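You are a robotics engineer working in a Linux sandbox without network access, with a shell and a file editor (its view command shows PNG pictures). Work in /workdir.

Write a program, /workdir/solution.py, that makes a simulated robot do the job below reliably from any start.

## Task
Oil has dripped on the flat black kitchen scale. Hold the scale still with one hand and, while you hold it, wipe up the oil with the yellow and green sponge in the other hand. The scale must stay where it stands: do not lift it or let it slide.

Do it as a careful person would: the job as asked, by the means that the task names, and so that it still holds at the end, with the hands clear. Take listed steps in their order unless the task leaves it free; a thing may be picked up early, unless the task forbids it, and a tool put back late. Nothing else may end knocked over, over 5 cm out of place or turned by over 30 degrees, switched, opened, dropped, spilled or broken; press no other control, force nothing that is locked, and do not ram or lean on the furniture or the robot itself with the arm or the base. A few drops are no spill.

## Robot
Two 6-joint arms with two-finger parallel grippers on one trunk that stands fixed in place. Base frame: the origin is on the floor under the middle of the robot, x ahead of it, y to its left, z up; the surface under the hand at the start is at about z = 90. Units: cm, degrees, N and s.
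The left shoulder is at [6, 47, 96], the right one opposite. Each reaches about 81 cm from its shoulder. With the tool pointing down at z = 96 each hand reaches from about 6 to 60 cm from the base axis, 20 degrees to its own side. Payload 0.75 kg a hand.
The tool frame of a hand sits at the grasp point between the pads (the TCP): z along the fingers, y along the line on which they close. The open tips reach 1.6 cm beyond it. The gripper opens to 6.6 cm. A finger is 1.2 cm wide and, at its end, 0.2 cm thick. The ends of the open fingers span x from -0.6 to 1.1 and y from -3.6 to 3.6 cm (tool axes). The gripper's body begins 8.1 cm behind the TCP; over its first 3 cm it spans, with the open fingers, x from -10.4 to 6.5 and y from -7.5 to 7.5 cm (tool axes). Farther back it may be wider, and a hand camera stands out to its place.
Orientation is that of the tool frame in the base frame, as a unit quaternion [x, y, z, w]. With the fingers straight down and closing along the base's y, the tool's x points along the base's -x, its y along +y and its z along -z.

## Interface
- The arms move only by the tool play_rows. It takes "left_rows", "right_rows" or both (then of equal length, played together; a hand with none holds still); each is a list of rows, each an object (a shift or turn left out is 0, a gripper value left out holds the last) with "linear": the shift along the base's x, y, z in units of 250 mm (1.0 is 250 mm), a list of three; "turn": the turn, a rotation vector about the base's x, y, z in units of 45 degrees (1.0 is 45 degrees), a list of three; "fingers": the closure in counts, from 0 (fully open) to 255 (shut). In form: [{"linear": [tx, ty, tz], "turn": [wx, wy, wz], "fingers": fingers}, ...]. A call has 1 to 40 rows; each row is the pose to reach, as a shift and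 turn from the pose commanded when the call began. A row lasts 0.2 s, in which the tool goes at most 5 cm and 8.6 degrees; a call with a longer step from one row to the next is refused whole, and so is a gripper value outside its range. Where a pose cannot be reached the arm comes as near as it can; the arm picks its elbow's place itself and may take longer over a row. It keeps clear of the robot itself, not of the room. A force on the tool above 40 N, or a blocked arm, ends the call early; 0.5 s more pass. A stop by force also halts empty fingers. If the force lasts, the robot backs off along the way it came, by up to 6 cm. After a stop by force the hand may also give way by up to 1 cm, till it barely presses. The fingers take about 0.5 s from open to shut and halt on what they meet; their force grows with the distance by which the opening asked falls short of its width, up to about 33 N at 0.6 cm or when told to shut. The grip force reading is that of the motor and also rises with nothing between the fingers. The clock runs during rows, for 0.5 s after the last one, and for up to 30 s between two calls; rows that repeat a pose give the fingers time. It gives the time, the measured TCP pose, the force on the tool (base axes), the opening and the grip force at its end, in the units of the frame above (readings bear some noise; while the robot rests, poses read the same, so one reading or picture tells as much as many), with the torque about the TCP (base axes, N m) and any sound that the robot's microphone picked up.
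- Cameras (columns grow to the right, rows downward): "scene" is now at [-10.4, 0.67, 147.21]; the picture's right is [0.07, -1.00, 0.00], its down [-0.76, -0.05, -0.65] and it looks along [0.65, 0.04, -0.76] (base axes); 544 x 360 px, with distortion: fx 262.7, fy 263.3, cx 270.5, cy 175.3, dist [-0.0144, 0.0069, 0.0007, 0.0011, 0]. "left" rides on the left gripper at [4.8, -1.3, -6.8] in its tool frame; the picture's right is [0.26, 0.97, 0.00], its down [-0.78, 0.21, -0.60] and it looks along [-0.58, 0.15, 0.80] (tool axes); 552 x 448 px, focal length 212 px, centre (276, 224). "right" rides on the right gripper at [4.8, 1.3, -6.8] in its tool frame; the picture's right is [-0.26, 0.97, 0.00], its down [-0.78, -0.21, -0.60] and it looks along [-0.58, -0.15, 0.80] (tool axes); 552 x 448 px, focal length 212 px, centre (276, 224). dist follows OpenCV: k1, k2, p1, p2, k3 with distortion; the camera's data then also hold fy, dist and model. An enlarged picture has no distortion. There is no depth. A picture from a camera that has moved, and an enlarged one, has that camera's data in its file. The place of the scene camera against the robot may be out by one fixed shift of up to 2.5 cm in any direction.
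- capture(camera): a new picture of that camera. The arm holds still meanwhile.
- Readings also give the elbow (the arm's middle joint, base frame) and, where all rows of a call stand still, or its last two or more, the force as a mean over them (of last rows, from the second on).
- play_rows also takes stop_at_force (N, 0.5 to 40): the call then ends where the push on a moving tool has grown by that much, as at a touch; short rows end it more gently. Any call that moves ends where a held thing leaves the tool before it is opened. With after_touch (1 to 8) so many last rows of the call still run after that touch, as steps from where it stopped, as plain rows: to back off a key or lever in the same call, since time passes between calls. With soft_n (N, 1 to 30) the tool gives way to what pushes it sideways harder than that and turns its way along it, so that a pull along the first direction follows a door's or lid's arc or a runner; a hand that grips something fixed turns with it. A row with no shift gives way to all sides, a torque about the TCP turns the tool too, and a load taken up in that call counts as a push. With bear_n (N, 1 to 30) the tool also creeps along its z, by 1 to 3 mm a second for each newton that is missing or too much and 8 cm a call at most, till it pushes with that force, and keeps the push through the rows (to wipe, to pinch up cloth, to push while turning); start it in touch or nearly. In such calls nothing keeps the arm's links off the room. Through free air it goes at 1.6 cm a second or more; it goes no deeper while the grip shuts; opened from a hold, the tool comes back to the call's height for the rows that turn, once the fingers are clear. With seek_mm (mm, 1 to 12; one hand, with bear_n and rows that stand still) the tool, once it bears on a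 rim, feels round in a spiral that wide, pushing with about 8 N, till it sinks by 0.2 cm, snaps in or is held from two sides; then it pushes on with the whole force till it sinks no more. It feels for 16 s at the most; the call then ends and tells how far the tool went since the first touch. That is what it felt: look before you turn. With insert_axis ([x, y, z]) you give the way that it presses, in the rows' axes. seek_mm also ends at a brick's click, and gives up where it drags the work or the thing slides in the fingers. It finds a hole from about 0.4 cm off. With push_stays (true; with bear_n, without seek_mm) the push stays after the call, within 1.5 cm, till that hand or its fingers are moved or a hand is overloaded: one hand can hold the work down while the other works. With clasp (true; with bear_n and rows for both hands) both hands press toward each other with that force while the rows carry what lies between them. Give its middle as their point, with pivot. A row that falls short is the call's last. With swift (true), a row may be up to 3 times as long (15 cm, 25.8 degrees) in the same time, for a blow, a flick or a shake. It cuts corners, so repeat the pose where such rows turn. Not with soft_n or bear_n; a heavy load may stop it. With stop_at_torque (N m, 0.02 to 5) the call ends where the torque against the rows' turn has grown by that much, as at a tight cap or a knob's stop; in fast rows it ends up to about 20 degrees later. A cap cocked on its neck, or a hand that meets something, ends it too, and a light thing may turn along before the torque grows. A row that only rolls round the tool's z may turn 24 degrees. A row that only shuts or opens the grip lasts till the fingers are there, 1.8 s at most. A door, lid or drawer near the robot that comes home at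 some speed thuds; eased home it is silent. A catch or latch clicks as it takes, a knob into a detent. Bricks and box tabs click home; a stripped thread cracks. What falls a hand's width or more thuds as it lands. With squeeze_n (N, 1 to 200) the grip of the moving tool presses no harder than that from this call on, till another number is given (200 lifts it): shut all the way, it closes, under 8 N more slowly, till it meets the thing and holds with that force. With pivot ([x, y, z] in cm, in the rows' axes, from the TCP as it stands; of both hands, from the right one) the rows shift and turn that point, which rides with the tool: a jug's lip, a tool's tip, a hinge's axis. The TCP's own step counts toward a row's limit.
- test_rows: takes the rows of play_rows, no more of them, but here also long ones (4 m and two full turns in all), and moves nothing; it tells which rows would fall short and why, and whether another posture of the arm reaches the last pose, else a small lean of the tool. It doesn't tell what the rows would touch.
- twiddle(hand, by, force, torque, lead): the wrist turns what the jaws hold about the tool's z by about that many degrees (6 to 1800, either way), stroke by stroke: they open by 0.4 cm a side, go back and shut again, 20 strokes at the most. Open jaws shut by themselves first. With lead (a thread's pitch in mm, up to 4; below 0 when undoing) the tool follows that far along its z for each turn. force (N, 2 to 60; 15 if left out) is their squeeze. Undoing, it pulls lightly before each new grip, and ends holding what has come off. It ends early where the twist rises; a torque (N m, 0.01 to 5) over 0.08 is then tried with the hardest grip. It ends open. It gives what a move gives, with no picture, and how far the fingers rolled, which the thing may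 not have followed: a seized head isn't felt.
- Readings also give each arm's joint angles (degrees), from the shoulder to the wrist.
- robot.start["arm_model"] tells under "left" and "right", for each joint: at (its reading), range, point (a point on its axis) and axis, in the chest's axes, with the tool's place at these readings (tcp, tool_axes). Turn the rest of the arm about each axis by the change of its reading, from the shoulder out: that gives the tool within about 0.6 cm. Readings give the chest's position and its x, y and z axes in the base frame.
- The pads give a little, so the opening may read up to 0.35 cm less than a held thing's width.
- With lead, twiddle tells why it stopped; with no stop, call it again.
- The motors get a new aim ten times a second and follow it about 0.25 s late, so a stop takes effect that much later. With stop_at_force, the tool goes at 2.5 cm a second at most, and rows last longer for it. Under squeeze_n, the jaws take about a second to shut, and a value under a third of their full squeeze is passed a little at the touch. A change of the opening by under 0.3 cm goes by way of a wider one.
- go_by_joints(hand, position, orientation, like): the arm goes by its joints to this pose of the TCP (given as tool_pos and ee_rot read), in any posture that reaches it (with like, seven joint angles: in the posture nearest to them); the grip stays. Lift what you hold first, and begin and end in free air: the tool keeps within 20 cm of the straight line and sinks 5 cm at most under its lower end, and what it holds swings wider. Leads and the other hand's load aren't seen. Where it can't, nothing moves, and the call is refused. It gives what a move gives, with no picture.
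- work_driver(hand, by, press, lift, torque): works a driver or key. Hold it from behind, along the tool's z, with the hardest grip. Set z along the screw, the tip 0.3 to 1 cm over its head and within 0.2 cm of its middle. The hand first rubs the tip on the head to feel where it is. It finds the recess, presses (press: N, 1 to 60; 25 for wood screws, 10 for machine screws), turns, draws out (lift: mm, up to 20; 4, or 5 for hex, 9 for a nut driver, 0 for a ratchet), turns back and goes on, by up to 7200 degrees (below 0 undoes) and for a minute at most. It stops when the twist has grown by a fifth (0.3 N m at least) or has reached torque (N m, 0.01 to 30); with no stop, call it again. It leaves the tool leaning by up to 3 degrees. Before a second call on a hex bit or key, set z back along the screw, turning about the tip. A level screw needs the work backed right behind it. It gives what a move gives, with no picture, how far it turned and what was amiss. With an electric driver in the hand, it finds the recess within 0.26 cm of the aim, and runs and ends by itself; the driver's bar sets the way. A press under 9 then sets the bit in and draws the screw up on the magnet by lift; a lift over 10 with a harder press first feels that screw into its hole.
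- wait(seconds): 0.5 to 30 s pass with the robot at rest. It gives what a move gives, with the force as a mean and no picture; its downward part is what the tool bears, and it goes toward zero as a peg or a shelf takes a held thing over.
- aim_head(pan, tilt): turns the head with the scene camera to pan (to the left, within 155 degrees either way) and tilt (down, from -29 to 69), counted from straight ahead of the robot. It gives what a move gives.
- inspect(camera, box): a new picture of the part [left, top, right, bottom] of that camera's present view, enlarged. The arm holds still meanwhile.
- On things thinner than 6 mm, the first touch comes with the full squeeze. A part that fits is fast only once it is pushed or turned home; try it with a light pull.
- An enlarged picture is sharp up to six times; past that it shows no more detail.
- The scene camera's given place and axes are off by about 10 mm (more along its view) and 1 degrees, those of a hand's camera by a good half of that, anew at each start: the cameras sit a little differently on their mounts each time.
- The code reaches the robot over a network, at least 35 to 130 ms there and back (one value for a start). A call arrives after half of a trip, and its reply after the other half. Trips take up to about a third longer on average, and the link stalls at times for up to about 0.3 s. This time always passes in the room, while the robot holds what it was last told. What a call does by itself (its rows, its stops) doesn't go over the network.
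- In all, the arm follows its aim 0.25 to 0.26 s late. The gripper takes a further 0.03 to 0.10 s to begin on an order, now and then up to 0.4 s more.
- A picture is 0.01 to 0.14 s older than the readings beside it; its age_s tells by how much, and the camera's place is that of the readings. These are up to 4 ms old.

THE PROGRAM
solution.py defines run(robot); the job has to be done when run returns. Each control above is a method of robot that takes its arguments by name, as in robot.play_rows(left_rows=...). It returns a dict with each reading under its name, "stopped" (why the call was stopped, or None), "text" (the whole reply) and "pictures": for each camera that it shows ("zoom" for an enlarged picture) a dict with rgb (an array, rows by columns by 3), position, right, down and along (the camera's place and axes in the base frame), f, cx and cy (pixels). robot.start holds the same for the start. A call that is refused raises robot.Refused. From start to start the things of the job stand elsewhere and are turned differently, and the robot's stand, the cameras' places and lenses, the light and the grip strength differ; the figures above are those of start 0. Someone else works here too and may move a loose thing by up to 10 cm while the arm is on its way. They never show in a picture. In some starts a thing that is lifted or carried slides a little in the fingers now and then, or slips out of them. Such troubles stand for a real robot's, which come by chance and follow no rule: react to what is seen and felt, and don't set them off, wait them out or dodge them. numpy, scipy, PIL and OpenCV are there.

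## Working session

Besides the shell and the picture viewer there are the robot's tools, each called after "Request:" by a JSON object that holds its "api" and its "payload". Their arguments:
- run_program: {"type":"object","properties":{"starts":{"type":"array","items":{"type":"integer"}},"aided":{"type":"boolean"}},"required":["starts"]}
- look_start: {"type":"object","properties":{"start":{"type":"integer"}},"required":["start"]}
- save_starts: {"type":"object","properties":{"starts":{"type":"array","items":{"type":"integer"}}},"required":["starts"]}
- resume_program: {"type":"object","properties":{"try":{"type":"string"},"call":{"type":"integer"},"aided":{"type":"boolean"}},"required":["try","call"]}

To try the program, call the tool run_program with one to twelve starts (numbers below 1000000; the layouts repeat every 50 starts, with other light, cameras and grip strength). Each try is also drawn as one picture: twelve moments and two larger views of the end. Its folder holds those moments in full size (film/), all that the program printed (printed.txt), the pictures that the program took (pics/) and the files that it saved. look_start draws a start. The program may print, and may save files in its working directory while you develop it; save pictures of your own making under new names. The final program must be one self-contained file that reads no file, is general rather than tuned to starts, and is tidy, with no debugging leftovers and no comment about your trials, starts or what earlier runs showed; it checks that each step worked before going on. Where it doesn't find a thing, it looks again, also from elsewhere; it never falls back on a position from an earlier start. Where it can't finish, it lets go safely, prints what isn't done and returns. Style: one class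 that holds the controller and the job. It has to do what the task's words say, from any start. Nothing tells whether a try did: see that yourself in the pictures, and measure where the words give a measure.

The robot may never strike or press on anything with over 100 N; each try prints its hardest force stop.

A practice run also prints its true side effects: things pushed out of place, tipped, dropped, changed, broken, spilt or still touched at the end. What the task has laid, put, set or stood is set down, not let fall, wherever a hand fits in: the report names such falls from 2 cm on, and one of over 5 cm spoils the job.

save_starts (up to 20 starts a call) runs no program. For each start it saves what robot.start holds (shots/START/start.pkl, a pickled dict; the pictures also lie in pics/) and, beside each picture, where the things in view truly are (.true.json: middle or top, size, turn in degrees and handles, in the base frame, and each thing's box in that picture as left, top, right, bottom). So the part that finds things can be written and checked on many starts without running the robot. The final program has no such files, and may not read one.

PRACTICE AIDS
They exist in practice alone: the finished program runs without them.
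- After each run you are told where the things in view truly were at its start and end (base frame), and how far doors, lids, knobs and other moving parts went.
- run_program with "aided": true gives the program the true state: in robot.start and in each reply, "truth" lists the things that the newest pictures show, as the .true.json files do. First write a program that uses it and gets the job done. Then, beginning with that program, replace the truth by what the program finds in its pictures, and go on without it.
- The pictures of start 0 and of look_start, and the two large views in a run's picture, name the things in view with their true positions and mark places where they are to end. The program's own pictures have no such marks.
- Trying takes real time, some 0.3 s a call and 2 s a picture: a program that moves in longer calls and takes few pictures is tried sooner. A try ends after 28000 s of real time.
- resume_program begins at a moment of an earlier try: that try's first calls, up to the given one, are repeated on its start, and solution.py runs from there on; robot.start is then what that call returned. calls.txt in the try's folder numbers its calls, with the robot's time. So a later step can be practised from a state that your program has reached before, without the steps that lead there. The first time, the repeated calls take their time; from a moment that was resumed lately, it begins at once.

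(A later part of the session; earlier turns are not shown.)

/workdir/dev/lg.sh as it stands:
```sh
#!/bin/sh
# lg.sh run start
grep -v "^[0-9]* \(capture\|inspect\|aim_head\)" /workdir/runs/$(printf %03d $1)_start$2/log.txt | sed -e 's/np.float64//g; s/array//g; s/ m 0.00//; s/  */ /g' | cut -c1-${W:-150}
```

View /workdir/runs/044_start40/film.png

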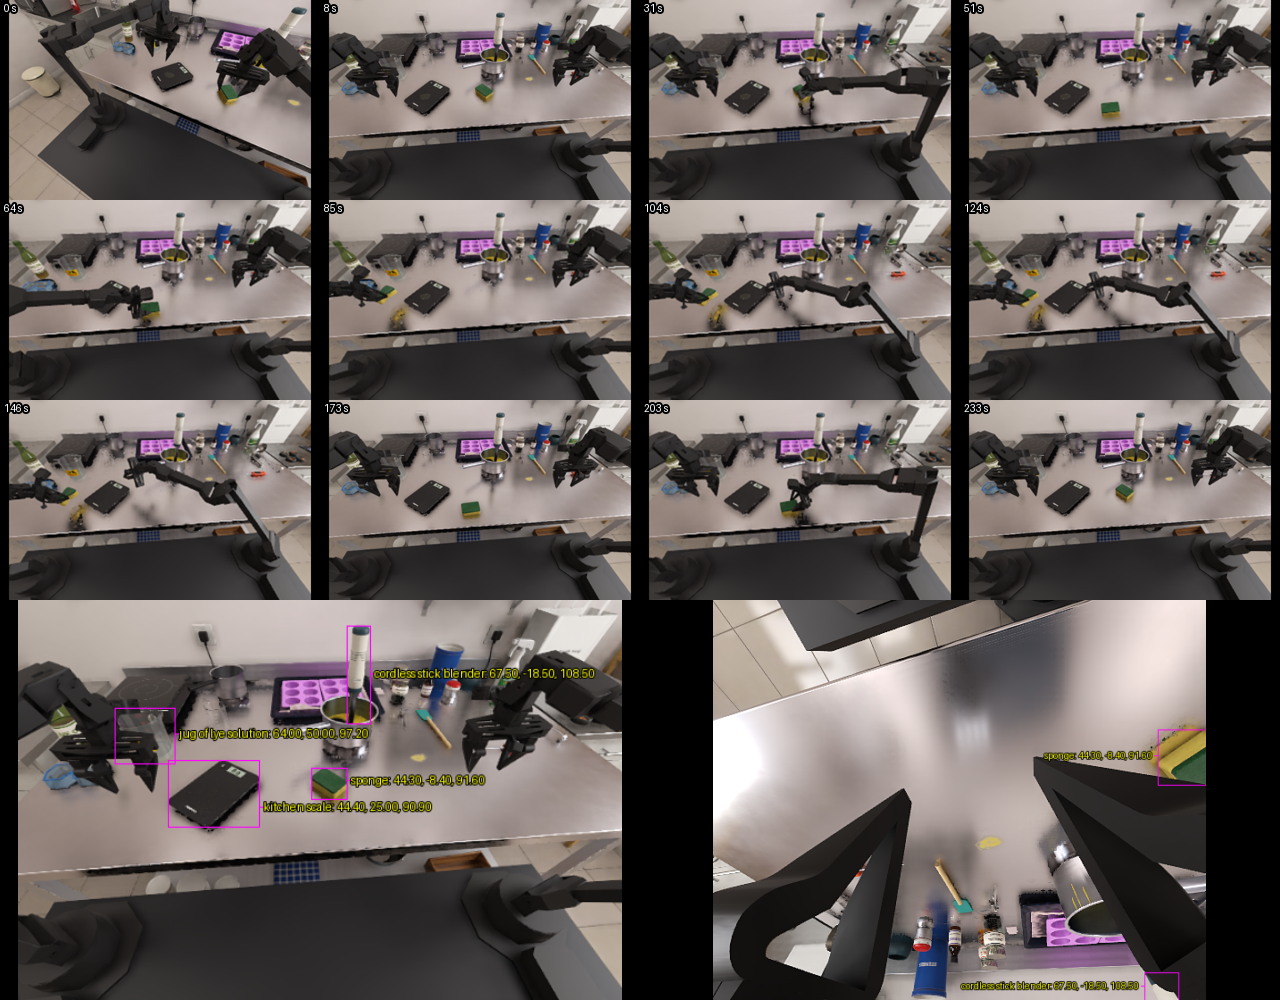

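```bash
cd /workdir && W=135 dev/lg.sh 44 40 | grep -v "^ T" | grep -v "edge_in" | cut -c1-130
```

```text
1 1.4 move<park<prepare l [ 28.23 32.8 109.92] st 43.1 F [11.0, -7.6, 8.7] gap 6.6 0.1 - 
 calibrate (([-0.8 , 0.38, 0.89]), (0.6730769230769231))
3 4.8 move<park<prepare r [ 28.26 -39.88 110.52] st 41.7 F [10.3, 6.2, 6.4] gap 6.6 0.1 - 
 calibrate (([ 0.34, -0.32, 0.01]), (1.0))
 fit_scale [45.79 25.16 93.11 53.69] tip [-0. 0.] sc 1.00 seen 1.00
 find_scale 0.6810021826618579
 fit_scale [45.67 25.04 93.33 53.69] tip [-0. -0.] sc 0.82 seen 1.00
 find_oil [(20.7, ([0.07, 2.3 ]), ([5.5, 5.1]))]
 fit_sponge [44.37 -8.51 95.73 37.51] tip [-0. 0.] sc 1.00 seen 1.00
 choose_grasp (([44.37, -8.51, 93.2 , 37.51]), 40, -1, -8)
10 11.1 move<move_beside<hover_over_sponge r [ 39.78 -14.75 103.75] st 40.2 F [-7.1, -6.4, 0.0] gap 6.6 0.0 - 
 fit_sponge [44.62 -8.54 94.51 36.76] tip [-0.08 -2.29] sc 1.00 seen 1.00
12 13.0 move<move_beside<take_sponge r [ 43.49 -12.88 101.13] st 42.9 F [-12.7, -7.7, -3.6] gap 6.6 0.2 - 
 fit_sponge [44.74 -8.5 94.26 36.87] tip [-0.36 -2.29] sc 0.99 seen 1.00
14 14.7 move<move_beside<take_sponge r [ 45.31 -11.89 98.01] st 43.5 F [-11.7, -7.7, 0.7] gap 6.6 0.1 - 
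 fit_sponge [44.77 -8.47 94. 36.79] tip [-0.74 -1.96] sc 0.99 seen 1.00
 fit_sponge [44.3 -7.6 93.78 31.67] tip [-0.78 -1.26] sc 0.97 seen 1.00
24 27.4 sink<take_sponge<hand_over r [42.84 -7.57 93.54] st 43.5 F [0.5, 1.4, 6.5] gap 6.6 0.1 - 
25 28.8 sink<take_sponge<hand_over r [42.81 -7.57 92.77] st 43.3 F [1.7, 1.9, 6.9] gap 6.6 0.1 - 
26 31.1 take_sponge<hand_over r [42.72 -7.55 92.73] st 43.3 F [-3.7, -5.8, 1.5] gap 4.58 6.1 - 
27 32.7 move<rise<take_sponge r [42.45 -7.71 94.78] st 44.5 F [0.7, -0.6, -8.7] gap 4.09 6.5 - 
28 33.9 move<rise<take_sponge r [42.86 -7.43 97.25] st 45.0 F [1.5, 1.2, -9.3] gap 3.7 7.9 - 
 sponge_roll 3.8624764327067
30 36.6 move<set_down<hand_over r [ 32.12 -1.55 100.13] st 46.0 F [-11.7, -10.7, -2.3] gap 3.62 7.4 - 
31 37.8 move<set_down<hand_over r [31.98 -1.35 98.59] st 45.7 F [1.9, 1.4, 6.1] gap 3.62 7.1 - 
32 39.6 move<set_down<hand_over r [31.82 0.51 98.35] st 56.0 F [-12.1, -22.3, -7.2] gap 3.62 6.9 - 
33 40.8 move<set_down<hand_over r [31.79 0.59 97.19] st 55.6 F [4.7, 6.2, 6.1] gap 3.62 7.4 - 
34 42.2 sink<set_down<hand_over r [31.78 0.65 96.89] st 55.5 F [2.9, 3.9, 6.2] gap 3.62 6.9 - 
35 44.2 let_go<set_down<hand_over r [31.77 0.64 96.86] st 55.5 F [4.4, 8.2, 3.9] gap 6.6 0.0 - 
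 fit_sponge [31.67 0.62 93.85 91.65] tip [0.81 0.53] sc 0.96 seen 1.00
37 45.4 move<rise<lift_off r [31.73 0.61 97.38] st 55.7 F [-9.5, -16.0, -5.9] gap 6.6 0.0 - 
 fit_sponge [31.65 0.62 93.87 91.7 ] tip [0.88 0.73] sc 0.96 seen 1.00
39 46.9 move<rise<lift_off r [ 31.74 0.61 101.47] st 57.2 F [-13.8, -23.0, -8.0] gap 6.6 0.0 - 
 fit_sponge [31.67 0.59 94.14 92.08] tip [ 0.63 -0.28] sc 1.00 seen 1.00
41 50.6 move<park<hand_over r [ 28.16 -39.71 110.25] st 41.5 F [11.2, 5.0, 6.2] gap 6.6 0.0 - 
 fit_sponge [31.21 0.1 96.51 92.83] tip [-0. -0.] sc 1.00 seen 1.00
 choose_grasp (([ 31.21, 0.1 , 93.2 , 272.83]), 40, -1, -149)
44 55.9 move<move_beside<hover_over_sponge l [ 28.49 7.12 103.55] st 39.1 F [-7.4, 11.2, -2.5] gap 6.6 0.0 - 
 fit_sponge [31.96 -0.02 93.93 93.72] tip [-1.15 1. ] sc 1.00 seen 1.00
46 57.8 move<move_beside<take_sponge l [ 28.8 3.23 100.7 ] st 40.4 F [-6.0, 13.6, -3.0] gap 6.6 0.1 - 
 fit_sponge [ 31.95 -0.14 93.78 273.62] tip [-0.85 0.91] sc 0.99 seen 1.00
48 59.5 move<move_beside<take_sponge l [28.85 1.16 97.74] st 40.9 F [-5.2, 13.9, 0.2] gap 6.6 0.1 - 
 fit_sponge [ 31.97 -0.2 93.6 273.88] tip [-0.7 0.68] sc 0.96 seen 1.00
 fit_sponge [ 33.21 -0.38 93.39 273.57] tip [-0.68 1.19] sc 0.66 seen 1.00
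58 72.4 sink<take_sponge l [34.02 0.86 93.2 ] st 44.7 F [-1.3, 0.4, 5.5] gap 6.6 0.1 - 
59 73.8 sink<take_sponge l [33.94 0.91 92.57] st 44.4 F [2.4, -3.0, 6.9] gap 6.6 0.1 - 
60 76.2 take_sponge l [34.03 0.98 92.44] st 44.3 F [-1.3, -0.4, 3.8] gap 4.69 6.2 - 
61 77.8 move<rise<take_sponge l [33.86 1.23 94.9 ] st 45.7 F [-2.0, 0.8, -8.9] gap 4.02 7.3 - 
62 79.5 move<rise<take_sponge l [34.18 0.67 97.31] st 46.2 F [-1.5, 0.5, -9.6] gap 3.94 7.5 - 
 sponge_roll -0.531145160012727
64 85.0 move<stand_by<hold_scale l [38.67 44.85 99.33] st 28.0 F [1.6, -1.7, -3.1] gap 3.94 7.8 - 
65 86.2 move<stand_by<hold_scale l [38.71 44.84 98.14] st 27.5 F [0.2, -0.2, 7.9] gap 3.94 7.7 - 
 fit_scale [45.82 25.17 93.09 53.69] tip [-0. 0.] sc 1.00 seen 1.00
 find_scale 0.6757740340209359
 fit_scale [45.66 25.03 93.34 53.7 ] tip [-0. -0.] sc 0.82 seen 1.00
 find_oil [(20.45, ([0.08, 2.3 ]), ([5.5, 5.1]))]
 choose_hold (([-6.6, -8.7, 0. ]), (60.21788126643292))
69 92.5 move<hold_scale r [ 45.99 10.63 104.93] st 58.6 F [-17.1, -24.5, -7.8] gap 6.6 0.1 - 
 fit_scale [44.93 24.66 90.9 54.1 ] tip [-2.48 -0.95] sc 0.97 seen 1.00
 find_scale 0.6195646195141985
71 94.0 move<hold_scale r [47.19 12.77 97.78] st 58.5 F [-17.3, -23.6, -2.1] gap 6.6 0.1 - 
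 fit_scale [45.14 24.76 91.2 54.2 ] tip [-2.41 -1.17] sc 0.70 seen 1.00
73 98.4 hold_scale r [47.3 12.87 97.72] st 58.5 F [0.3, 1.7, 3.4] gap 0.0 9.3 - 
74 100.0 move<hold_scale r [47.58 13.29 94.07] st 58.1 F [2.3, 3.5, 6.2] gap 0.0 8.5 - 
75 101.0 move<hold_scale r [47.61 13.18 93.21] st 58.0 F [-7.4, -8.3, 3.1] gap 0.0 8.7 - 
76 104.4 press<hold_scale r [47.94 13.48 93.06] st 57.8 F [5.5, 7.3, 12.3] gap 0.0 9.1 - 
77 105.4 move<stand_by l [38.33 44.8 97.6 ] st 27.1 F [3.2, -0.1, 5.4] gap 3.94 7.3 - 
 fit_scale [45.49 24.96 93.48 53.77] tip [-0. -0.] sc 0.81 seen 1.00
 find_oil [(20.26, ([0.08, 2.28]), ([5.7, 5.2]))]
79 108.1 move<wipe_round l [40.55 30.2 96.67] st 30.6 F [-11.6, 5.7, -2.4] gap 3.94 7.5 - 
80 109.3 move<wipe_round l [41.29 29.76 95.61] st 30.1 F [1.4, -0.4, 7.6] gap 3.94 7.6 - 
81 110.3 move<wipe_round l [40.94 29.75 95.15] st 29.8 F [0.0, -2.4, 6.5] gap 3.94 7.4 - 
82 112.5 press<wipe_round l [40.97 29.75 94.38] st 29.3 F [2.6, -1.0, 10.3] gap 3.96 7.8 - 
83 117.5 press<wipe_round l [40.89 28.89 93.76] st 29.0 F [4.3, -8.4, 13.2] gap 3.83 7.8 - 
84 118.9 move<rise<stand_by l [40.46 29.97 94.89] st 30.0 F [-0.5, -1.7, -10.9] gap 3.83 7.5 - 
85 120.1 move<rise<stand_by l [40.94 28.99 97.16] st 30.7 F [0.7, 0.8, -10.1] gap 3.83 7.6 - 
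86 122.7 move<stand_by l [38.55 44.55 98.36] st 27.6 F [9.4, 0.1, -2.1] gap 3.83 7.5 - 
87 123.7 move<stand_by l [38.11 44.66 97.46] st 27.0 F [13.0, 2.3, -0.4] gap 3.83 7.8 - 
 fit_scale [45.46 24.94 93.5 53.76] tip [-0. -0.] sc 0.82 seen 1.00
 find_oil []
89 126.3 move<wipe_round l [40.36 30.31 97.31] st 30.4 F [-10.5, 6.2, -0.7] gap 3.83 7.5 - 
90 127.7 move<wipe_round l [41.34 29.69 95.69] st 30.2 F [2.6, 0.0, 7.6] gap 3.83 7.4 - 
91 128.7 move<wipe_round l [40.97 29.89 94.91] st 29.7 F [2.1, -1.8, 8.2] gap 3.83 8.1 - 
92 130.9 press<wipe_round l [41.09 29.91 94.42] st 29.4 F [1.6, -1.3, 10.8] gap 3.86 8.3 - 
93 136.4 press<wipe_round l [41.17 29.31 93.78] st 29.1 F [4.7, -5.8, 11.3] gap 3.8 9.0 - 
94 137.8 move<rise<stand_by l [40.62 30.1 95.06] st 30.2 F [-0.2, 0.4, -11.5] gap 3.74 7.8 - 
95 139.0 move<rise<stand_by l [41.27 29.49 97.3 ] st 30.9 F [0.8, -0.3, -8.5] gap 3.74 7.9 - 
96 141.4 move<stand_by l [38.52 44.54 98.16] st 27.4 F [13.2, -0.4, -0.6] gap 3.74 8.1 - 
 fit_scale [45.48 24.95 93.51 53.7 ] tip [-0. -0.] sc 0.81 seen 1.00
 find_oil []
>> Done: wiping up the oil.
98 143.8 move<rise<park r [47.13 12.19 95.38] st 58.2 F [-0.8, 0.1, -9.8] gap 0.0 8.8 - 
99 145.6 move<rise<park r [ 47.63 12.77 101.97] st 58.9 F [0.3, 0.5, -9.3] gap 0.0 9.3 - 
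100 150.2 move<park<make_way r [ 28.34 -40. 114.43] st 45.3 F [11.6, 3.7, 7.7] gap 6.6 0.0 - 
101 151.4 move<park<make_way r [ 27.82 -40.14 110.09] st 41.1 F [12.0, 2.6, 8.2] gap 6.6 0.0 - 
102 156.6 move<set_down<hand_over l [32.14 1.8 97.27] st 44.8 F [-11.2, 14.6, -3.0] gap 3.74 7.8 - 
103 158.4 move<set_down<hand_over l [32.09 -0.54 97.88] st 55.8 F [-13.3, 23.9, -7.3] gap 3.74 7.8 - 
104 159.8 move<set_down<hand_over l [32.13 -0.59 96.4 ] st 55.2 F [5.2, -6.5, 7.0] gap 3.74 7.6 - 
105 161.2 sink<set_down<hand_over l [32.08 -0.61 96.08] st 55.0 F [4.5, -6.6, 6.4] gap 3.74 7.9 - 
106 163.3 let_go<set_down<hand_over l [32.07 -0.57 96.01] st 55.0 F [1.7, -2.8, 1.2] gap 6.6 0.1 - 
 fit_sponge [ 32.15 -0.36 93.11 -84.1 ] tip [-1.26 0.75] sc 1.00 seen 1.00
108 164.4 move<rise<lift_off l [31.96 -0.41 96.37] st 55.2 F [-10.2, 17.3, -8.0] gap 6.6 0.1 - 
109 165.4 move<rise<lift_off l [32.06 -0.59 97.5 ] st 55.6 F [-9.7, 17.3, -5.6] gap 6.6 0.0 - 
 fit_sponge [ 32.19 -0.43 93.2 -84.07] tip [-1.6 0.56] sc 1.00 seen 1.00
111 166.7 move<rise<lift_off l [ 32.16 -0.79 100.5 ] st 56.9 F [-13.8, 24.8, -9.7] gap 6.6 0.1 - 
 fit_sponge [ 32.19 -0.63 93.38 -84.14] tip [-2.33 0.55] sc 1.00 seen 1.00
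113 168.1 move<rise<park l [ 32.17 -0.79 102.03] st 57.6 F [-13.6, 24.8, -11.6] gap 6.6 0.0 - 
114 171.7 move<park<hand_over l [ 28.28 32.3 110.26] st 43.6 F [9.5, -7.9, 6.5] gap 6.6 0.0 - 
 fit_sponge [31.12 -0.05 96.61 95.22] tip [-0. -0.] sc 1.00 seen 1.00
 choose_grasp (([31.12, -0.05, 93.2 , 95.22]), 40, 1, 33)
117 177.1 move<move_beside<hover_over_sponge r [ 29.54 -7.21 103.31] st 39.6 F [-6.8, -10.8, -1.6] gap 6.6 0.1 - 
 fit_sponge [31.81 0.02 94.19 93.95] tip [ 0.15 -0.19] sc 1.00 seen 1.00
119 181.5 move<park<hover_over_sponge r [ 27.81 -39.3 110.24] st 41.3 F [-6.9, -2.8, -9.6] gap 6.6 0.1 - 
 fit_sponge [31.12 -0.05 96.61 95.12] tip [-0. -0.] sc 1.00 seen 1.00
 choose_grasp (([31.12, -0.05, 93.2 , 95.12]), 40, 1, 33)
122 186.9 move<move_beside<hover_over_sponge r [ 29.81 -7.5 103.57] st 39.9 F [-7.8, -10.5, -1.9] gap 6.6 0.0 - 
 fit_sponge [31.74 -0. 94.38 93.78] tip [0.55 0.02] sc 1.00 seen 1.00
124 188.7 move<move_beside<take_sponge r [ 28.79 -3.59 101.25] st 40.7 F [-5.4, -12.7, -2.0] gap 6.6 0.2 - 
 fit_sponge [31.75 0.09 93.96 93.81] tip [-0.18 -0.36] sc 0.99 seen 1.00
126 190.5 move<move_beside<take_sponge r [28.95 -1.49 98.21] st 40.6 F [-0.9, -2.8, 5.0] gap 6.6 0.1 - 
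 fit_sponge [31.78 0.13 93.77 93.65] tip [-0.52 -0.22] sc 0.99 seen 1.00
 fit_sponge [32.61 0.47 93.8 95.32] tip [-0.54 -0.2 ] sc 0.84 seen 1.00
136 203.2 sink<take_sponge<return_sponge r [33.55 -0.7 93.36] st 45.8 F [-9.3, -7.9, 0.8] gap 6.6 0.2 - 
137 204.6 sink<take_sponge<return_sponge r [33.57 -0.69 93.22] st 45.8 F [-0.1, 0.0, 5.7] gap 6.6 0.1 - 
138 206.0 sink<take_sponge<return_sponge r [33.64 -0.64 93. ] st 45.7 F [1.6, 1.4, 6.3] gap 6.6 0.2 - 
139 208.8 take_sponge<return_sponge r [33.73 -0.62 92.91] st 45.7 F [1.3, 0.8, 4.7] gap 4.46 6.6 - 
140 210.3 move<rise<take_sponge r [33.58 -0.81 95.14] st 46.9 F [-1.7, -1.5, -8.9] gap 4.01 6.5 - 
141 211.5 move<rise<take_sponge r [33.9 -0.57 97.1 ] st 47.1 F [-0.1, 0.6, -8.1] gap 3.68 7.1 - 
 sponge_roll 1.8604949920363083
143 213.4 move<stand_by<return_sponge r [38.1 4.62 99.33] st 51.1 F [-8.5, -14.6, -2.2] gap 3.6 6.8 - 
144 214.6 move<stand_by<return_sponge r [38.12 4.97 97.47] st 51.0 F [-1.3, -1.5, 4.3] gap 3.6 7.6 - 
145 217.0 move<set_down<return_sponge r [42.74 -9.1 95.84] st 44.0 F [12.1, 14.1, -0.8] gap 3.6 8.2 - 
146 218.0 move<set_down<return_sponge r [42.79 -9.54 97.61] st 43.8 F [11.8, 14.2, -1.3] gap 3.6 7.2 - 
147 219.8 move<set_down<return_sponge r [ 44.2 -8.33 100.28] st 56.2 F [-18.2, -16.8, -8.1] gap 3.6 7.4 - 
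148 220.8 move<set_down<return_sponge r [44.2 -8.24 98.87] st 56.2 F [-14.4, -14.8, -5.1] gap 3.6 7.1 - 
149 222.2 move<set_down<return_sponge r [44.33 -8.13 97.24] st 55.7 F [2.5, 2.5, 6.4] gap 3.6 7.4 - 
150 223.6 sink<set_down<return_sponge r [44.35 -8.1 96.68] st 55.5 F [2.3, 1.4, 6.7] gap 3.6 7.3 - 
151 225.6 let_go<set_down<return_sponge r [44.35 -8.1 96.68] st 55.5 F [-4.3, -4.8, -2.7] gap 6.6 0.2 - 
 fit_sponge [44.16 -8.2 93.8 40.72] tip [ 0.64 -1.49] sc 0.97 seen 1.00
153 226.8 move<rise<lift_off r [44.16 -8.26 97.2 ] st 55.7 F [-16.5, -15.0, -7.2] gap 6.6 0.0 - 
 fit_sponge [44.15 -8.2 93.83 40.91] tip [ 0.81 -1.48] sc 0.97 seen 1.00
155 228.3 move<rise<lift_off r [ 44.22 -8.23 101.01] st 57.3 F [-18.7, -19.3, -9.4] gap 6.6 0.0 - 
 fit_sponge [44.1 -8.16 94.08 41.04] tip [ 0.76 -1.43] sc 1.00 seen 1.00
>> Done: putting the sponge back.
157 229.5 move<rise<park r [ 44.24 -8.19 102.06] st 57.7 F [-19.2, -18.5, -9.8] gap 6.6 0.1 - 
158 232.9 move<park<clear_hands r [ 28.71 -39.79 110.23] st 41.7 F [11.5, 5.4, 5.4] gap 6.6 0.0 - 
>> Done: taking the hands away.
```

```bash
cd /workdir && ls dev && cat dev/mk.sh && wc -l dev/core.py dev/plan.py dev/job.py solution.py && cat dev/core.py
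```

```text
all.py
base.py
clean.py
clear.py
collect.py
core.py
core1.py
core_v21.py
core_v36.py
cyc.py
debug.py
ev1.py
ev2.py
ev3.py
evdeep.py
evdrop.py
evdrop2.py
evdrop3.py
evfar.py
evfilm.py
evgap.py
evhold.py
evmis.py
evpan.py
evplan.py
evroll.py
evw.py
evwipe.py
ex.sh
exp_free.py
exp_free2.py
final_v1.py
gr.sh
inject_drop.py
inject_more.py
inject_move.py
job.py
job0.py
job1.py
job_v21.py
job_v36.py
lg.sh
ls.py
m0.png
m1.png
m2.png
mk.sh
mont.py
plan.py
plan1.py
plan2.py
plan3.py
plan4.py
plan_v21.py
plan_v36.py
show.py
showf.py
sm.py
t.png
t2.png
test_grip.py
test_hook.py
test_push.py
tile.py
tips.pkl
tips.py
tips2.py
#!/bin/sh
cd /workdir; cat dev/core.py dev/plan.py dev/job.py > dev/all.py; grep -v '#DBG' dev/all.py > dev/clean.py
case "$1" in clean) cp dev/clean.py solution.py;; peek) cat dev/all.py dev/debug.py > solution.py;; *) cat dev/clean.py dev/debug.py > solution.py;; esac
python -c "import ast;ast.parse(open('solution.py').read())"; wc -l solution.py
  327 dev/core.py
  169 dev/plan.py
  442 dev/job.py
  997 solution.py
 1935 total
"""Holds a kitchen scale down with one hand and wipes the oil off it with a sponge in the other.

Units are cm, degrees and N. A pose of the scale or the sponge is (x, y, z, yaw) of the middle of its top.
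A hand's camera is tipped by a few degrees against its reading; that "tip" is fitted along with each pose.
"""
import cv2
import numpy as np
from scipy import ndimage
from scipy.optimize import least_squares
from scipy.spatial import cKDTree
from scipy.spatial.transform import Rotation as Rot

UP = np.array([0.0, 0.0, 1.0])

# The worktop and the things on it; places on the scale are in its own frame.
TABLE_Z = 90.0
BACK_ROW_X = 53.0
SPONGE_SIZE, SPONGE_CORNER, SPONGE_TOP, SCOURER = (9.0, 6.0), 0.8, TABLE_Z + 3.2, 0.7
SCALE_SIZE, SCALE_CORNER, SCALE_TOP = (17.0, 22.0), 2.0, TABLE_Z + 1.8
DISPLAY_AT, DISPLAY_SIZE = (0.0, -8.5), (6.05, 2.45)
BUTTON_AT = (5.5, -8.6)

# The robot; FINGER is the outline of a fingertip in the tool frame.
FINGER = np.array([[1.05, 0.86, -0.4], [0.62, 0.03, 1.6], [-0.35, 0.0, 1.5], [-1.3, 0.25, -1.4]])
FINGERTIP, OPENING, WRIST, LINK = 1.6, 6.6, 20.0, 30.3
REACH, EASY_REACH, WIPING_REACH = 58.5, 57.8, 75.5
SIDE, OTHER = {'left': 1, 'right': -1}, {'left': 'right', 'right': 'left'}
SHOULDER = {'left': np.array([6.0, 47.0, 96.0]), 'right': np.array([6.0, -47.0, 96.0])}
PARK = {'left': np.array([28.0, 33.0, 110.0]), 'right': np.array([28.0, -40.0, 110.0])}
LOOKOUT = {'left': np.array([28.0, 16.0, 114.0]), 'right': np.array([28.0, -20.0, 114.0])}
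HEAD_AIMS = ((-5, 47), (-25, 52), (15, 42))

# Holding, gripping and letting go.
HOLD_N, WIPE_N, SQUEEZE_N = 10, 5, 9
GRIP_DEPTH, GRIP_BACK = 2.4, 0.9
EMPTY_GAP, FIRM_GAP = 0.25, 2.8
DIP = 30
ROCKING = (5, 10, 10, 5, 0, -5, -10, -10, -5, 0, 0)
HAND_OVER, HAND_OVER_TILT = (32.0, 0.0), 40

# The leading fingertip's way to the sponge: height above its top, distance from its flank, roll of the hand.
HOVER = ((8, 1.5, 20), (4, 2.6, 20), (1.3, 2.6, 20))
RUN_UP = ((0.2, 1.7, 20), (-0.6, 0.8, 20))
NUDGE = ((-0.6, -0.3, 18), (-0.7, -0.9, 13))
LEVEL_OUT = ((-0.7, 0.0, 11), (-0.9, -0.3, 3), (-1.2, -0.45, 0))

# Wiping; LOOP is the hand's way round the stain, along the way it leans and away from its own side.
WIPE_Z = SCALE_TOP + 2.5
CARRY_Z = WIPE_Z + 3.0
STAND_BY = {'left': np.array([-7.0, 20.0]), 'right': np.array([-7.0, -20.0])}
LOOP = np.array([[-4, -2, 0], [0, -2, 0], [0, 1.5, 0], [-2.5, 3.3, 0], [-4, 3.3, 0], [-4, -2, 0]])


# Geometry

def turn(degrees):
    return Rot.from_euler('z', degrees, degrees=True)


def heading(degrees):
    return turn(degrees).apply([1.0, 0.0, 0.0])


def bearing(vector):
    return np.degrees(np.arctan2(vector[1], vector[0]))


def wrap(degrees, period=360):
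    return (degrees + period / 2) % period - period / 2


def about(azimuth, degrees):
    """A turn about a level axis."""
    return Rot.from_rotvec(degrees * heading(azimuth), degrees=True)


def tipping(tip):
    return Rot.from_rotvec([tip[0], tip[1], 0], degrees=True)


def pointing(azimuth, tilt, roll=0.0):
    """The attitude of a hand whose fingers lean from straight down toward an azimuth."""
    return Rot.from_euler('ZYZ', [azimuth, 180 - tilt, roll], degrees=True)


def place(pose, points):
    """Takes points from a thing's own frame to the base frame."""
    return points @ turn(pose[3]).as_matrix().T + pose[:3]


def grid(half_x, half_y, cell):
    x, y = (np.arange(-round(h / cell), round(h / cell) + 1) * cell for h in (half_x, half_y))
    return np.stack([*np.meshgrid(x, y), np.zeros((len(y), len(x)))], -1)


def block(*spans, cell=1.0):
    """Points that fill a box."""
    return np.stack(np.meshgrid(*[np.linspace(a, b, int((b - a) / cell) + 2) for a, b in spans]), -1).reshape(-1, 3)


def outside(points, size, corner, at=(0.0, 0.0)):
    """Signed distance from a rounded rectangle."""
    q = np.abs(points[..., :2] - at) - np.array(size) / 2 + corner
    return np.linalg.norm(np.maximum(q, 0), axis=-1) + np.minimum(q.max(-1), 0) - corner


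def pieces(line, length):
    """Cuts a line of points into segments of about a length."""
    points = [a + (b - a) * t for a, b in zip(line[:-1], line[1:])
              for t in np.linspace(0, 1, max(1, round(np.linalg.norm(b - a) / length)), endpoint=False)]
    points.append(line[-1])
    return np.stack([points[:-1], points[1:]], 1)


def rim(size, corner, length, at=(0.0, 0.0)):
    """The outline of a rounded rectangle, in segments."""
    line = [np.append((np.array(size) / 2 - corner) * sign + at, 0) + corner * heading(90 * k + a)
            for k, sign in enumerate([(1, 1), (-1, 1), (-1, -1), (1, -1)]) for a in (0, 30, 60, 90)]
    return pieces(np.array(line + line[:1]), length)


# Pictures

def project(view, points):
    ray = points - view['position']
    depth = np.maximum(ray @ view['along'], 0.1)
    x, y = ray @ view['right'] / depth, ray @ view['down'] / depth
    if view.get('dist') is not None:
        k1, k2, p1, p2 = view['dist'][:4]
        r2 = x * x + y * y
        gain = 1 + k1 * r2 + k2 * r2 * r2
        x, y = x * gain + 2 * p1 * x * y + p2 * (r2 + 2 * x * x), y * gain + p1 * (r2 + 2 * y * y) + 2 * p2 * x * y
    return np.stack([view['cx'] + view['f'] * x, view['cy'] + view.get('fy', view['f']) * y], -1) - 0.5


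def sample(image, pixels):
    """The image's values at these pixels; NaN outside it."""
    pixels = np.clip(pixels, -1e4, 1e4).astype(np.float32)
    return cv2.remap(image.astype(np.float32), pixels[..., 0], pixels[..., 1], cv2.INTER_LINEAR,
                     borderMode=cv2.BORDER_CONSTANT, borderValue=(np.nan,) * 3)


def tipped(view, tip):
    """The view of a camera that is tipped about its hand's grasp point."""
    r = tipping(tip)
    pivot = view.get('tcp', view['position'])
    return {**view, 'position': pivot + r.apply(view['position'] - pivot),
            **{k: r.apply(view[k]) for k in ('right', 'down', 'along')}}


def faces(view, pose, border, slope):
    """Which segments of a thing's border have their side wall turned toward the camera."""
    ends = place(np.array(pose), border)
    normal = np.cross(ends[:, 1] - ends[:, 0], UP)
    ray = view['position'] - ends.mean(1)
    return (normal * ray).sum(1) / np.linalg.norm(normal, axis=1) > slope * ray[:, 2]


def fit_edges(feature, draw, guess, spread, reaches, step):
    """Fits the pixel segments draw(params) to where the feature falls, from their inner side, by a step or more.

    Gives the parameters and the share of the visible segments that lie on such an edge.
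    """
    feature = cv2.GaussianBlur(feature.astype(np.float32), (0, 0), 0.7)
    guess = params = np.array(guess, float)
    for reach in reaches:
        ends = draw(params)
        middle, run = ends.mean(1), ends[:, 1] - ends[:, 0]
        normal = run[:, ::-1] * [-1, 1] / (np.linalg.norm(run, axis=1, keepdims=True) + 1e-9)
        shifts = np.arange(-reach - 1.5, reach + 1.6, 0.5)
        profile = sample(feature, middle[:, None] + shifts[:, None] * normal[:, None])
        drop = np.nan_to_num(profile[:, :-6] - profile[:, 6:])
        seen = np.isfinite(profile[:, len(shifts) // 2])
        peak = drop.max(1, keepdims=True)
        offset = shifts[3:-3][drop.argmax(1)][:, None]
        weight = np.maximum(drop - 0.6 * peak, 0) * (np.abs(shifts[3:-3] - offset) <= 2) + 1e-9
        offset = (weight * shifts[3:-3]).sum(1) / weight.sum(1)
        use = seen & (peak[:, 0] > step)
        if use.sum() < 12:
            return params, 0.0
        goal = middle + offset[:, None] * normal

        def miss(p):
            return ((draw(p).mean(1) - goal) * normal).sum(1)[use]

        soft = max(0.7, reach / 4)
        params = least_squares(lambda p: np.r_[np.arcsinh(miss(p) / soft), 2 * (p - guess) / spread], params,
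                               x_scale=spread, loss='soft_l1', max_nfev=15).x
    return params, (np.abs(miss(params)) < 1.5).sum() / seen.sum()


def fit_pose(view, feature, edges, guess, reaches, step):
    """Fits a thing's pose, and the tip of a hand's camera, to the thing's edges."""
    spread = np.array([3, 3, 1.5, 10, 4, 4] if 'tcp' in view else [3, 3, 1.5, 10, 0.01, 0.01], float)
    p, score = fit_edges(feature, lambda p: project(tipped(view, p[4:]), place(p, edges)), guess, spread, reaches, step)
    return {'pose': p[:4], 'tip': p[4:], 'score': score, 'view': tipped(view, p[4:])}


def finger_lines(gap):
    return [(FINGER + [0, gap / 2, 0]) * [1, side, 1] for side in (1, -1)]


def calibrate(picture, tcp, rot, gap):
    """Shift of a hand camera on its mount (tool axes), from where it sees the fingertips."""
    a, b = finger_lines(gap)
    edges = np.concatenate([pieces(a, 0.12), pieces(b[::-1], 0.12)])
    matrix = rot.as_matrix()
    dark = -np.log(picture['rgb'].max(2) + 20.0)
    smooth = cv2.GaussianBlur(dark.astype(np.float32), (0, 0), 1.5)

    def draw(shift):
        return project(picture, tcp + (edges - shift) @ matrix.T)

    def contrast(shift):
        ends = draw(shift)
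        run = ends[:, 1] - ends[:, 0]
        normal = 3 * run[:, ::-1] * [-1, 1] / np.linalg.norm(run, axis=1, keepdims=True)
        inner, outer = sample(smooth, np.stack([ends.mean(1) - normal, ends.mean(1) + normal]))
        return np.nansum(np.clip(inner - outer, -0.5, 0.5))

    axis = np.arange(-1.2, 1.21, 0.2)
    guess = max((np.array([x, y, z]) for x in axis for y in axis for z in axis[::2]), key=contrast)
    return fit_edges(dark, draw, guess, np.full(3, 0.5), (6, 4, 2, 2), 0.15)


def hand_view(picture, tcp, rot, shift, gap):
    """A hand camera's picture with its place corrected and the fingers blanked out."""
    view = {**picture, 'position': picture['position'] + rot.apply(shift), 'tcp': tcp}
    hidden = np.zeros(picture['rgb'].shape[:2], np.uint8)
    for line in finger_lines(gap):
        a, b, c, d = project(view, tcp + rot.apply(line))
        cv2.fillPoly(hidden, [np.int32([b + 12 * (a - b), b, c, c + 12 * (d - c)])], 1)
    hidden = cv2.dilate(hidden, np.ones((13, 13), np.uint8))
    view['rgb'] = np.where(hidden[..., None], np.nan, picture['rgb']).astype(np.float32)
    return view


def green_and_yellow(rgb):
    r, g, b = np.moveaxis(cv2.GaussianBlur(rgb, (0, 0), 1), -1, 0)
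    return np.uint8((g > 1.25 * r + 3) & (g > 1.15 * b + 3)), np.uint8((r > 0.9 * g) & (g > 1.5 * b + 5))


def fit_sponge(view, guess, tip=(0, 0)):
    """Refines the pose of the sponge's top from the outline of its green layer."""
    border = rim(SPONGE_SIZE, SPONGE_CORNER, 0.3)
    edges = border - SCOURER * UP * faces(view, guess, border, 0.1)[:, None, None]
    green = view['rgb'][..., 1].astype(np.float32) - view['rgb'][..., 0]
    return fit_pose(view, green, edges, [*guess, *tip], (24, 16, 10, 6, 3, 2), 8)


def find_sponge(view, near, radius):
    """The best fit among the green patches of about a sponge's size, or None."""
    cell = 0.2
    plane = grid(radius, radius, cell) + [near[0], near[1], SPONGE_TOP]
    flat = np.nan_to_num(sample(view['rgb'], project(view, plane)))
    count, labels, stats, _ = cv2.connectedComponentsWithStats(green_and_yellow(flat)[0])
    areas = stats[:, cv2.CC_STAT_AREA] * cell ** 2 / np.prod(SPONGE_SIZE)
    found = []
    for k in range(1, count):
        if 0.3 < areas[k] < 3:
            (x, y), (w, h), yaw = cv2.minAreaRect(plane[labels == k][:, :2].astype(np.float32))
            for across in (w < h, w >= h):
                found.append(fit_sponge(view, [x, y, SPONGE_TOP, yaw + 90 * across]))
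                if found[-1]['score'] > 0.8:
                    break
    return max(found, key=lambda fit: fit['score'], default=None)


def sponge_roll(picture, azimuth):
    """Roll of a sponge between the fingers, from the seam between its layers; None if no seam is seen."""
    green, yellow = (cv2.dilate(mask, np.ones((9, 9), np.uint8)) for mask in green_and_yellow(picture['rgb']))
    count, labels, stats, _ = cv2.connectedComponentsWithStats(green & yellow)
    if count < 2 or stats[1:, cv2.CC_STAT_AREA].max() < 400:
        return None
    rows, cols = np.nonzero(labels == 1 + stats[1:, cv2.CC_STAT_AREA].argmax())
    rays = (picture['along'] * picture['f'] + np.outer(cols - picture['cx'], picture['right'])
            + np.outer(rows - picture['cy'], picture['down']))
    rays = turn(-azimuth).apply(rays)
    across = rays[:, 1:] / np.maximum(rays[:, :1], 1)
    return wrap(bearing(np.linalg.svd(across - across.mean(0), full_matrices=False)[2][0]), 180)


def fit_scale(view, guess, tip=(0, 0)):
    """Refines the pose of the scale's top from its far edges and its display."""
    border = rim(SCALE_SIZE, SCALE_CORNER, 0.6)
    edges = np.concatenate([border[~faces(view, guess, border, 0.02)],
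                            rim(DISPLAY_SIZE, 0.01, 0.3, DISPLAY_AT)[:, ::-1]])
    return fit_pose(view, -np.log(view['rgb'][..., 1] + 20.0), edges, [*guess, *tip], (16, 10, 6, 3, 2), 0.25)


def find_scale(view, near, spans, yaws):
    """The place and yaw at which a dark slab with a bright display matches the picture best."""
    cell = 0.4
    light = np.log(view['rgb'].astype(np.float32)[..., 1] + 20)
    plane = grid(spans[0] + 16, spans[1] + 16, cell) + [near[0], near[1], SCALE_TOP]
    flat = sample(light, project(view, plane))
    dark, bright = np.nanpercentile(flat, [5, 85])
    flat = np.nan_to_num(np.clip((flat - (dark + bright) / 2) / (bright - dark) * 4, -1, 1)).astype(np.float32)
    best = (-np.inf, None)
    for yaw in yaws:
        local = grid(16, 16, cell) @ turn(yaw).as_matrix()
        gap, display = outside(local, SCALE_SIZE, SCALE_CORNER), outside(local, DISPLAY_SIZE, 0, DISPLAY_AT) < 0
        pattern = np.where(display, 5.0, np.where(gap < 0, -1.0, gap < 3))
        match = cv2.matchTemplate(flat, pattern.astype(np.float32), cv2.TM_CCORR) / np.abs(pattern).sum()
        _, score, _, (col, row) = cv2.minMaxLoc(match)
        if score > best[0]:
            best = (score, [*plane[row + len(local) // 2, col + len(local) // 2], yaw])
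    return {**fit_scale(view, best[1]), 'match': best[0]}


def find_oil(fit):
    """The yellowish patches and shiny drops on the scale's top, largest first, as points in the scale's frame."""
    cell, view = 0.1, fit['view']
    local = grid(SCALE_SIZE[0] / 2, SCALE_SIZE[1] / 2, cell)
    platform = (outside(local, SCALE_SIZE, SCALE_CORNER) < -1) & (local[..., 1] > DISPLAY_AT[1] + 2.2)
    top = np.nan_to_num(sample(view['rgb'], project(view, place(fit['pose'], local))))
    rgb = cv2.GaussianBlur(top, (0, 0), 1.5)
    tint = (rgb[..., 1] - rgb[..., 2]) / (rgb.mean(2) + 10)
    tint -= np.median(tint[platform])
    noise = 1.48 * np.median(np.abs(tint[platform]))
    shine = cv2.GaussianBlur(np.log(top.mean(2) + 10), (0, 0), 0.5)
    shine -= ndimage.median_filter(shine, 15)
    lettering, sponge = ndimage.maximum_filter(shine > 0.7, 11), ndimage.maximum_filter(tint > 0.3, 11)
    drops = ndimage.binary_opening(shine > 0.12, np.ones((3, 3))) & ~lettering
    labels, count = ndimage.label(platform & ~sponge & (drops | (tint > max(0.05, 4 * noise))))
    patches = sorted((local[labels == k + 1] for k in range(count)), key=len, reverse=True)
    return [patch for patch in patches if len(patch) * cell ** 2 > 0.08]
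```

```bash
cd /workdir && cat dev/plan.py
```

```text
# Planning

def gripper(gap):
    """Points that fill a gripper (tool frame): rail, bracket, camera, wrist and fingers."""
    parts = [block((-3, 2.8), (-7.5, 7.5), (-11.1, -8.1), cell=1.5),
             block((-11.2, -3), (-2.2, 2.2), (-13, -8.8), cell=1.5),
             block((4.2, 6.3), (-2.4, 2.4), (-8.5, -6.4), cell=1.5),
             block((-4, 4), (-4, 4), (-20, -11), cell=3)]
    for back in np.arange(0, 10, 1.2):
        half_x, half_y = min(1.9, 0.6 + 0.25 * back), gap / 2 + min(3.3, 0.3 + 0.55 * back)
        parts.append(block((-half_x, half_x), (-half_y, half_y), (1.6 - back, 1.6 - back), cell=1.5))
    return np.concatenate(parts)


def stretch(hand, position, rot):
    """Distance from the shoulder to the wrist."""
    return np.linalg.norm(position - WRIST * rot.apply(UP) - SHOULDER[hand])


def reachable(hand, position, rot):
    """The position, drawn level toward the shoulder as far as the arm needs."""
    arm = position - WRIST * rot.apply(UP) - SHOULDER[hand]
    excess = np.hypot(*arm[:2]) - np.sqrt(REACH ** 2 - arm[2] ** 2)
    return position - max(excess, 0) * heading(bearing(arm))


def wrist_bend(hand, position, rot):
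    """By how many degrees the fingers point down from the line of the forearm."""
    arm = position - WRIST * rot.apply(UP) - SHOULDER[hand]
    slope = np.arctan2(arm[2], np.hypot(*arm[:2])) - np.arccos(min(np.linalg.norm(arm) / (2 * LINK), 1))
    below = np.sin(slope) * heading(bearing(arm)) - np.cos(slope) * UP
    return np.degrees(np.arcsin(rot.apply(UP) @ below))


def leading_tip(side):
    return np.array([FINGER[1, 0], side * OPENING / 2, FINGERTIP])


def beside(sponge, height, aside, roll):
    """The hand pose that has its leading fingertip so high above the sponge's top and so far outside its flank.

    The leading finger is the one nearer the shoulder, and the roll lowers it. Higher up the hand stands back,
    so that the camera keeps the sponge in view.
    """
    middle, azimuth, side = sponge['pose'][:3], sponge['pose'][3], sponge['side']
    ahead, left = heading(azimuth), heading(azimuth + 90)
    rot = about(azimuth, -side * roll) * pointing(azimuth, sponge['tilt'])
    back = GRIP_BACK + 0.9 * np.tan(np.radians(sponge['tilt'])) * max(height - 1.3, 0)
    fingertip = middle + side * (SPONGE_SIZE[1] / 2 + aside) * left + height * UP - back * ahead
    return fingertip - rot.apply(leading_tip(side)), rot


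def drift(sponge, rot):
    """How far a hand that is tipped at its wrist strays as it turns from where it saw the sponge to this attitude."""
    swing = WRIST * (rot.apply(UP) - sponge['axis'])
    return tipping(sponge['tip']).apply(swing) - swing


def aimed(sponge, position, rot):
    """The pose to ask for, so that the hand truly stands so beside the sponge."""
    asked = tipping(sponge['tip']).inv() * rot
    return position - drift(sponge, asked), asked


def awkwardness(hand, position, rot, body, obstacles):
    """By how many centimetres a pose lacks room, reach and distance from the things at the back of the worktop."""
    points = position + rot.apply(body)
    room = obstacles.query(points, distance_upper_bound=4.0)[0].min()
    return 2 * max(4 - room, 0) + max(stretch(hand, position, rot) - 56, 0) + max(points[:, 0].max() - BACK_ROW_X, 0)


def least_tilt(hand, position, azimuth, least, most=50):
    """The least lean of a hand at which it reaches a position with a bent elbow."""
    return next((t for t in range(least, most) if stretch(hand, position, pointing(azimuth, t)) < EASY_REACH), most)


def choose_tilt(hand, oil):
    """The lean of the hand that wipes."""
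    azimuth = bearing(oil - SHOULDER[hand])
    return least_tilt(hand, oil - 0.7 * heading(azimuth) + 2.5 * UP, azimuth, 32)


def wiping_loop(hand, azimuth):
    return turn(azimuth).apply(LOOP * [1, -SIDE[hand], 1])


def choose_hold(hand, scale, oil, tilt, eye):
    """Spot near the rim (scale frame) and hand orientation that keep clear of the wiping hand and of the view."""
    azimuth = bearing(oil - SHOULDER[OTHER[hand]])
    other = pointing(azimuth, tilt).apply(gripper(3.2))
    wiper = np.concatenate([turn(azimuth).apply(block((-3, 6), (-3, 3), (0, 3.2))), other + 2 * UP, other + 4.5 * UP])
    sight = [oil + block((-2, 2), (-2, 2), (0, 0), cell=2) + t * (eye - oil) for t in np.arange(0, 0.5, 0.02)]
    obstacles = cKDTree(np.concatenate([wiper + oil + corner for corner in wiping_loop(OTHER[hand], azimuth)] + sight))
    body, options = gripper(0), []
    for spot in rim(np.array(SCALE_SIZE) - 3.8, 0.4, 2.0)[:, 0]:
        at = place(scale, spot)
        if np.linalg.norm(spot[:2] - BUTTON_AT) < 5 or SIDE[hand] * (at[1] - oil[1]) < 0:
            continue
        on_display = outside(spot, DISPLAY_SIZE, 0, DISPLAY_AT) < 1.8
        for swing in (60, 45, 30, 15, 5):
            lean = bearing(at - SHOULDER[hand]) - SIDE[hand] * swing
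            slant = least_tilt(hand, at - 1.2 * heading(lean) + UP, lean, 40, 53)
            rot = pointing(lean, slant, SIDE[hand] * (190 + slant))
            position = at - FINGERTIP * rot.apply(UP)
            cost = awkwardness(hand, position, rot, body, obstacles) + 5 * max(stretch(hand, position, rot) - REACH, 0)
            options.append((cost + abs(wrap(lean - bearing(scale[:3] - at))) / 60 + 2.5 * on_display, spot, rot))
    return min(options, key=lambda option: option[0])[1:]


def choose_grasp(hand, pose, tilt, obstacles, liked=None):
    """The sponge as the job knows it: its pose, turned the way the hand leans, that lean and the leading finger."""
    radial = bearing(pose[:3] - SHOULDER[hand])

    def cost(azimuth):
        twist = abs(wrap(azimuth - radial))
        flipped = liked is not None and abs(wrap(azimuth - liked)) > 90
        return (awkwardness(hand, pose[:3], pointing(azimuth, tilt), gripper(OPENING), obstacles)
                + twist / 100 + max(twist - 115, 0) / 2 + 3 * flipped)

    def bend():
        return min(wrist_bend(hand, *beside(sponge, *way)) for way in (RUN_UP[0], (-GRIP_DEPTH, 0, 0)))

    azimuth = min((pose[3], pose[3] + 180), key=cost)
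    sponge = {'pose': np.array([*pose[:3], azimuth]), 'tip': np.zeros(2), 'axis': -UP,
              'tilt': tilt, 'side': 1 if wrap(azimuth - radial) > 0 else -1}
    while bend() < 8 < sponge['tilt']:
        sponge['tilt'] -= 1
    return sponge


def too_far(hand, sponge):
    """By how much the sponge has to come nearer, for the arm's reach and the things at the back of the worktop."""
    position, rot = beside(sponge, -GRIP_DEPTH, -1.5, 0)
    behind = (position + rot.apply(gripper(OPENING)))[:, 0].max() - BACK_ROW_X - 1
    return max(1.4 * behind, stretch(hand, position, rot) - EASY_REACH)


def nudged(sponge):
    """Where the finger's push will have left the sponge, which it also turns a little."""
    shift = np.array([*(-0.7 * heading(sponge['pose'][3] + 90)), 4])
    return {**sponge, 'pose': sponge['pose'] + sponge['side'] * shift}


def laid(sponge, x, y, yaw):
    """The sponge as it would lie elsewhere on the worktop."""
    return {**sponge, 'pose': np.array([x, y, sponge['pose'][2], yaw])}


def resting_place(sponge, scale):
    """The sponge's place, shifted a little away from the worktop's edge, the things at its back and the scale."""
    x, y, z, yaw = sponge['pose']
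    x += np.clip(np.clip(x, 28.5, 44) - x, -3, 3)
    border = place(np.array([x, y, z, yaw]), rim(SPONGE_SIZE, SPONGE_CORNER, 1)[:, 0])
    room = outside(turn(-scale[3]).apply(border - scale[:3]), SCALE_SIZE, SCALE_CORNER).min()
    return laid(sponge, x, y + np.sign(y - scale[1]) * np.clip(3.5 - room, 0, 1.5), yaw)


def lies_flat(fit, sponge, height):
    """Whether a fit shows the sponge level and with its top at about a height."""
    return bool(fit and fit['score'] > 0.65 and np.linalg.norm(fit['tip'] - sponge['tip']) < 8
                and abs(fit['pose'][2] - height) < 1.2)


def in_place(sponge, home):
    """Whether the sponge lies on the worktop about as it lay at first."""
    offset = sponge['pose'] - home['pose']
    return np.linalg.norm(offset[:2]) < 4.5 and offset[2] < 1.5 and abs(wrap(offset[3], 180)) < 27
```

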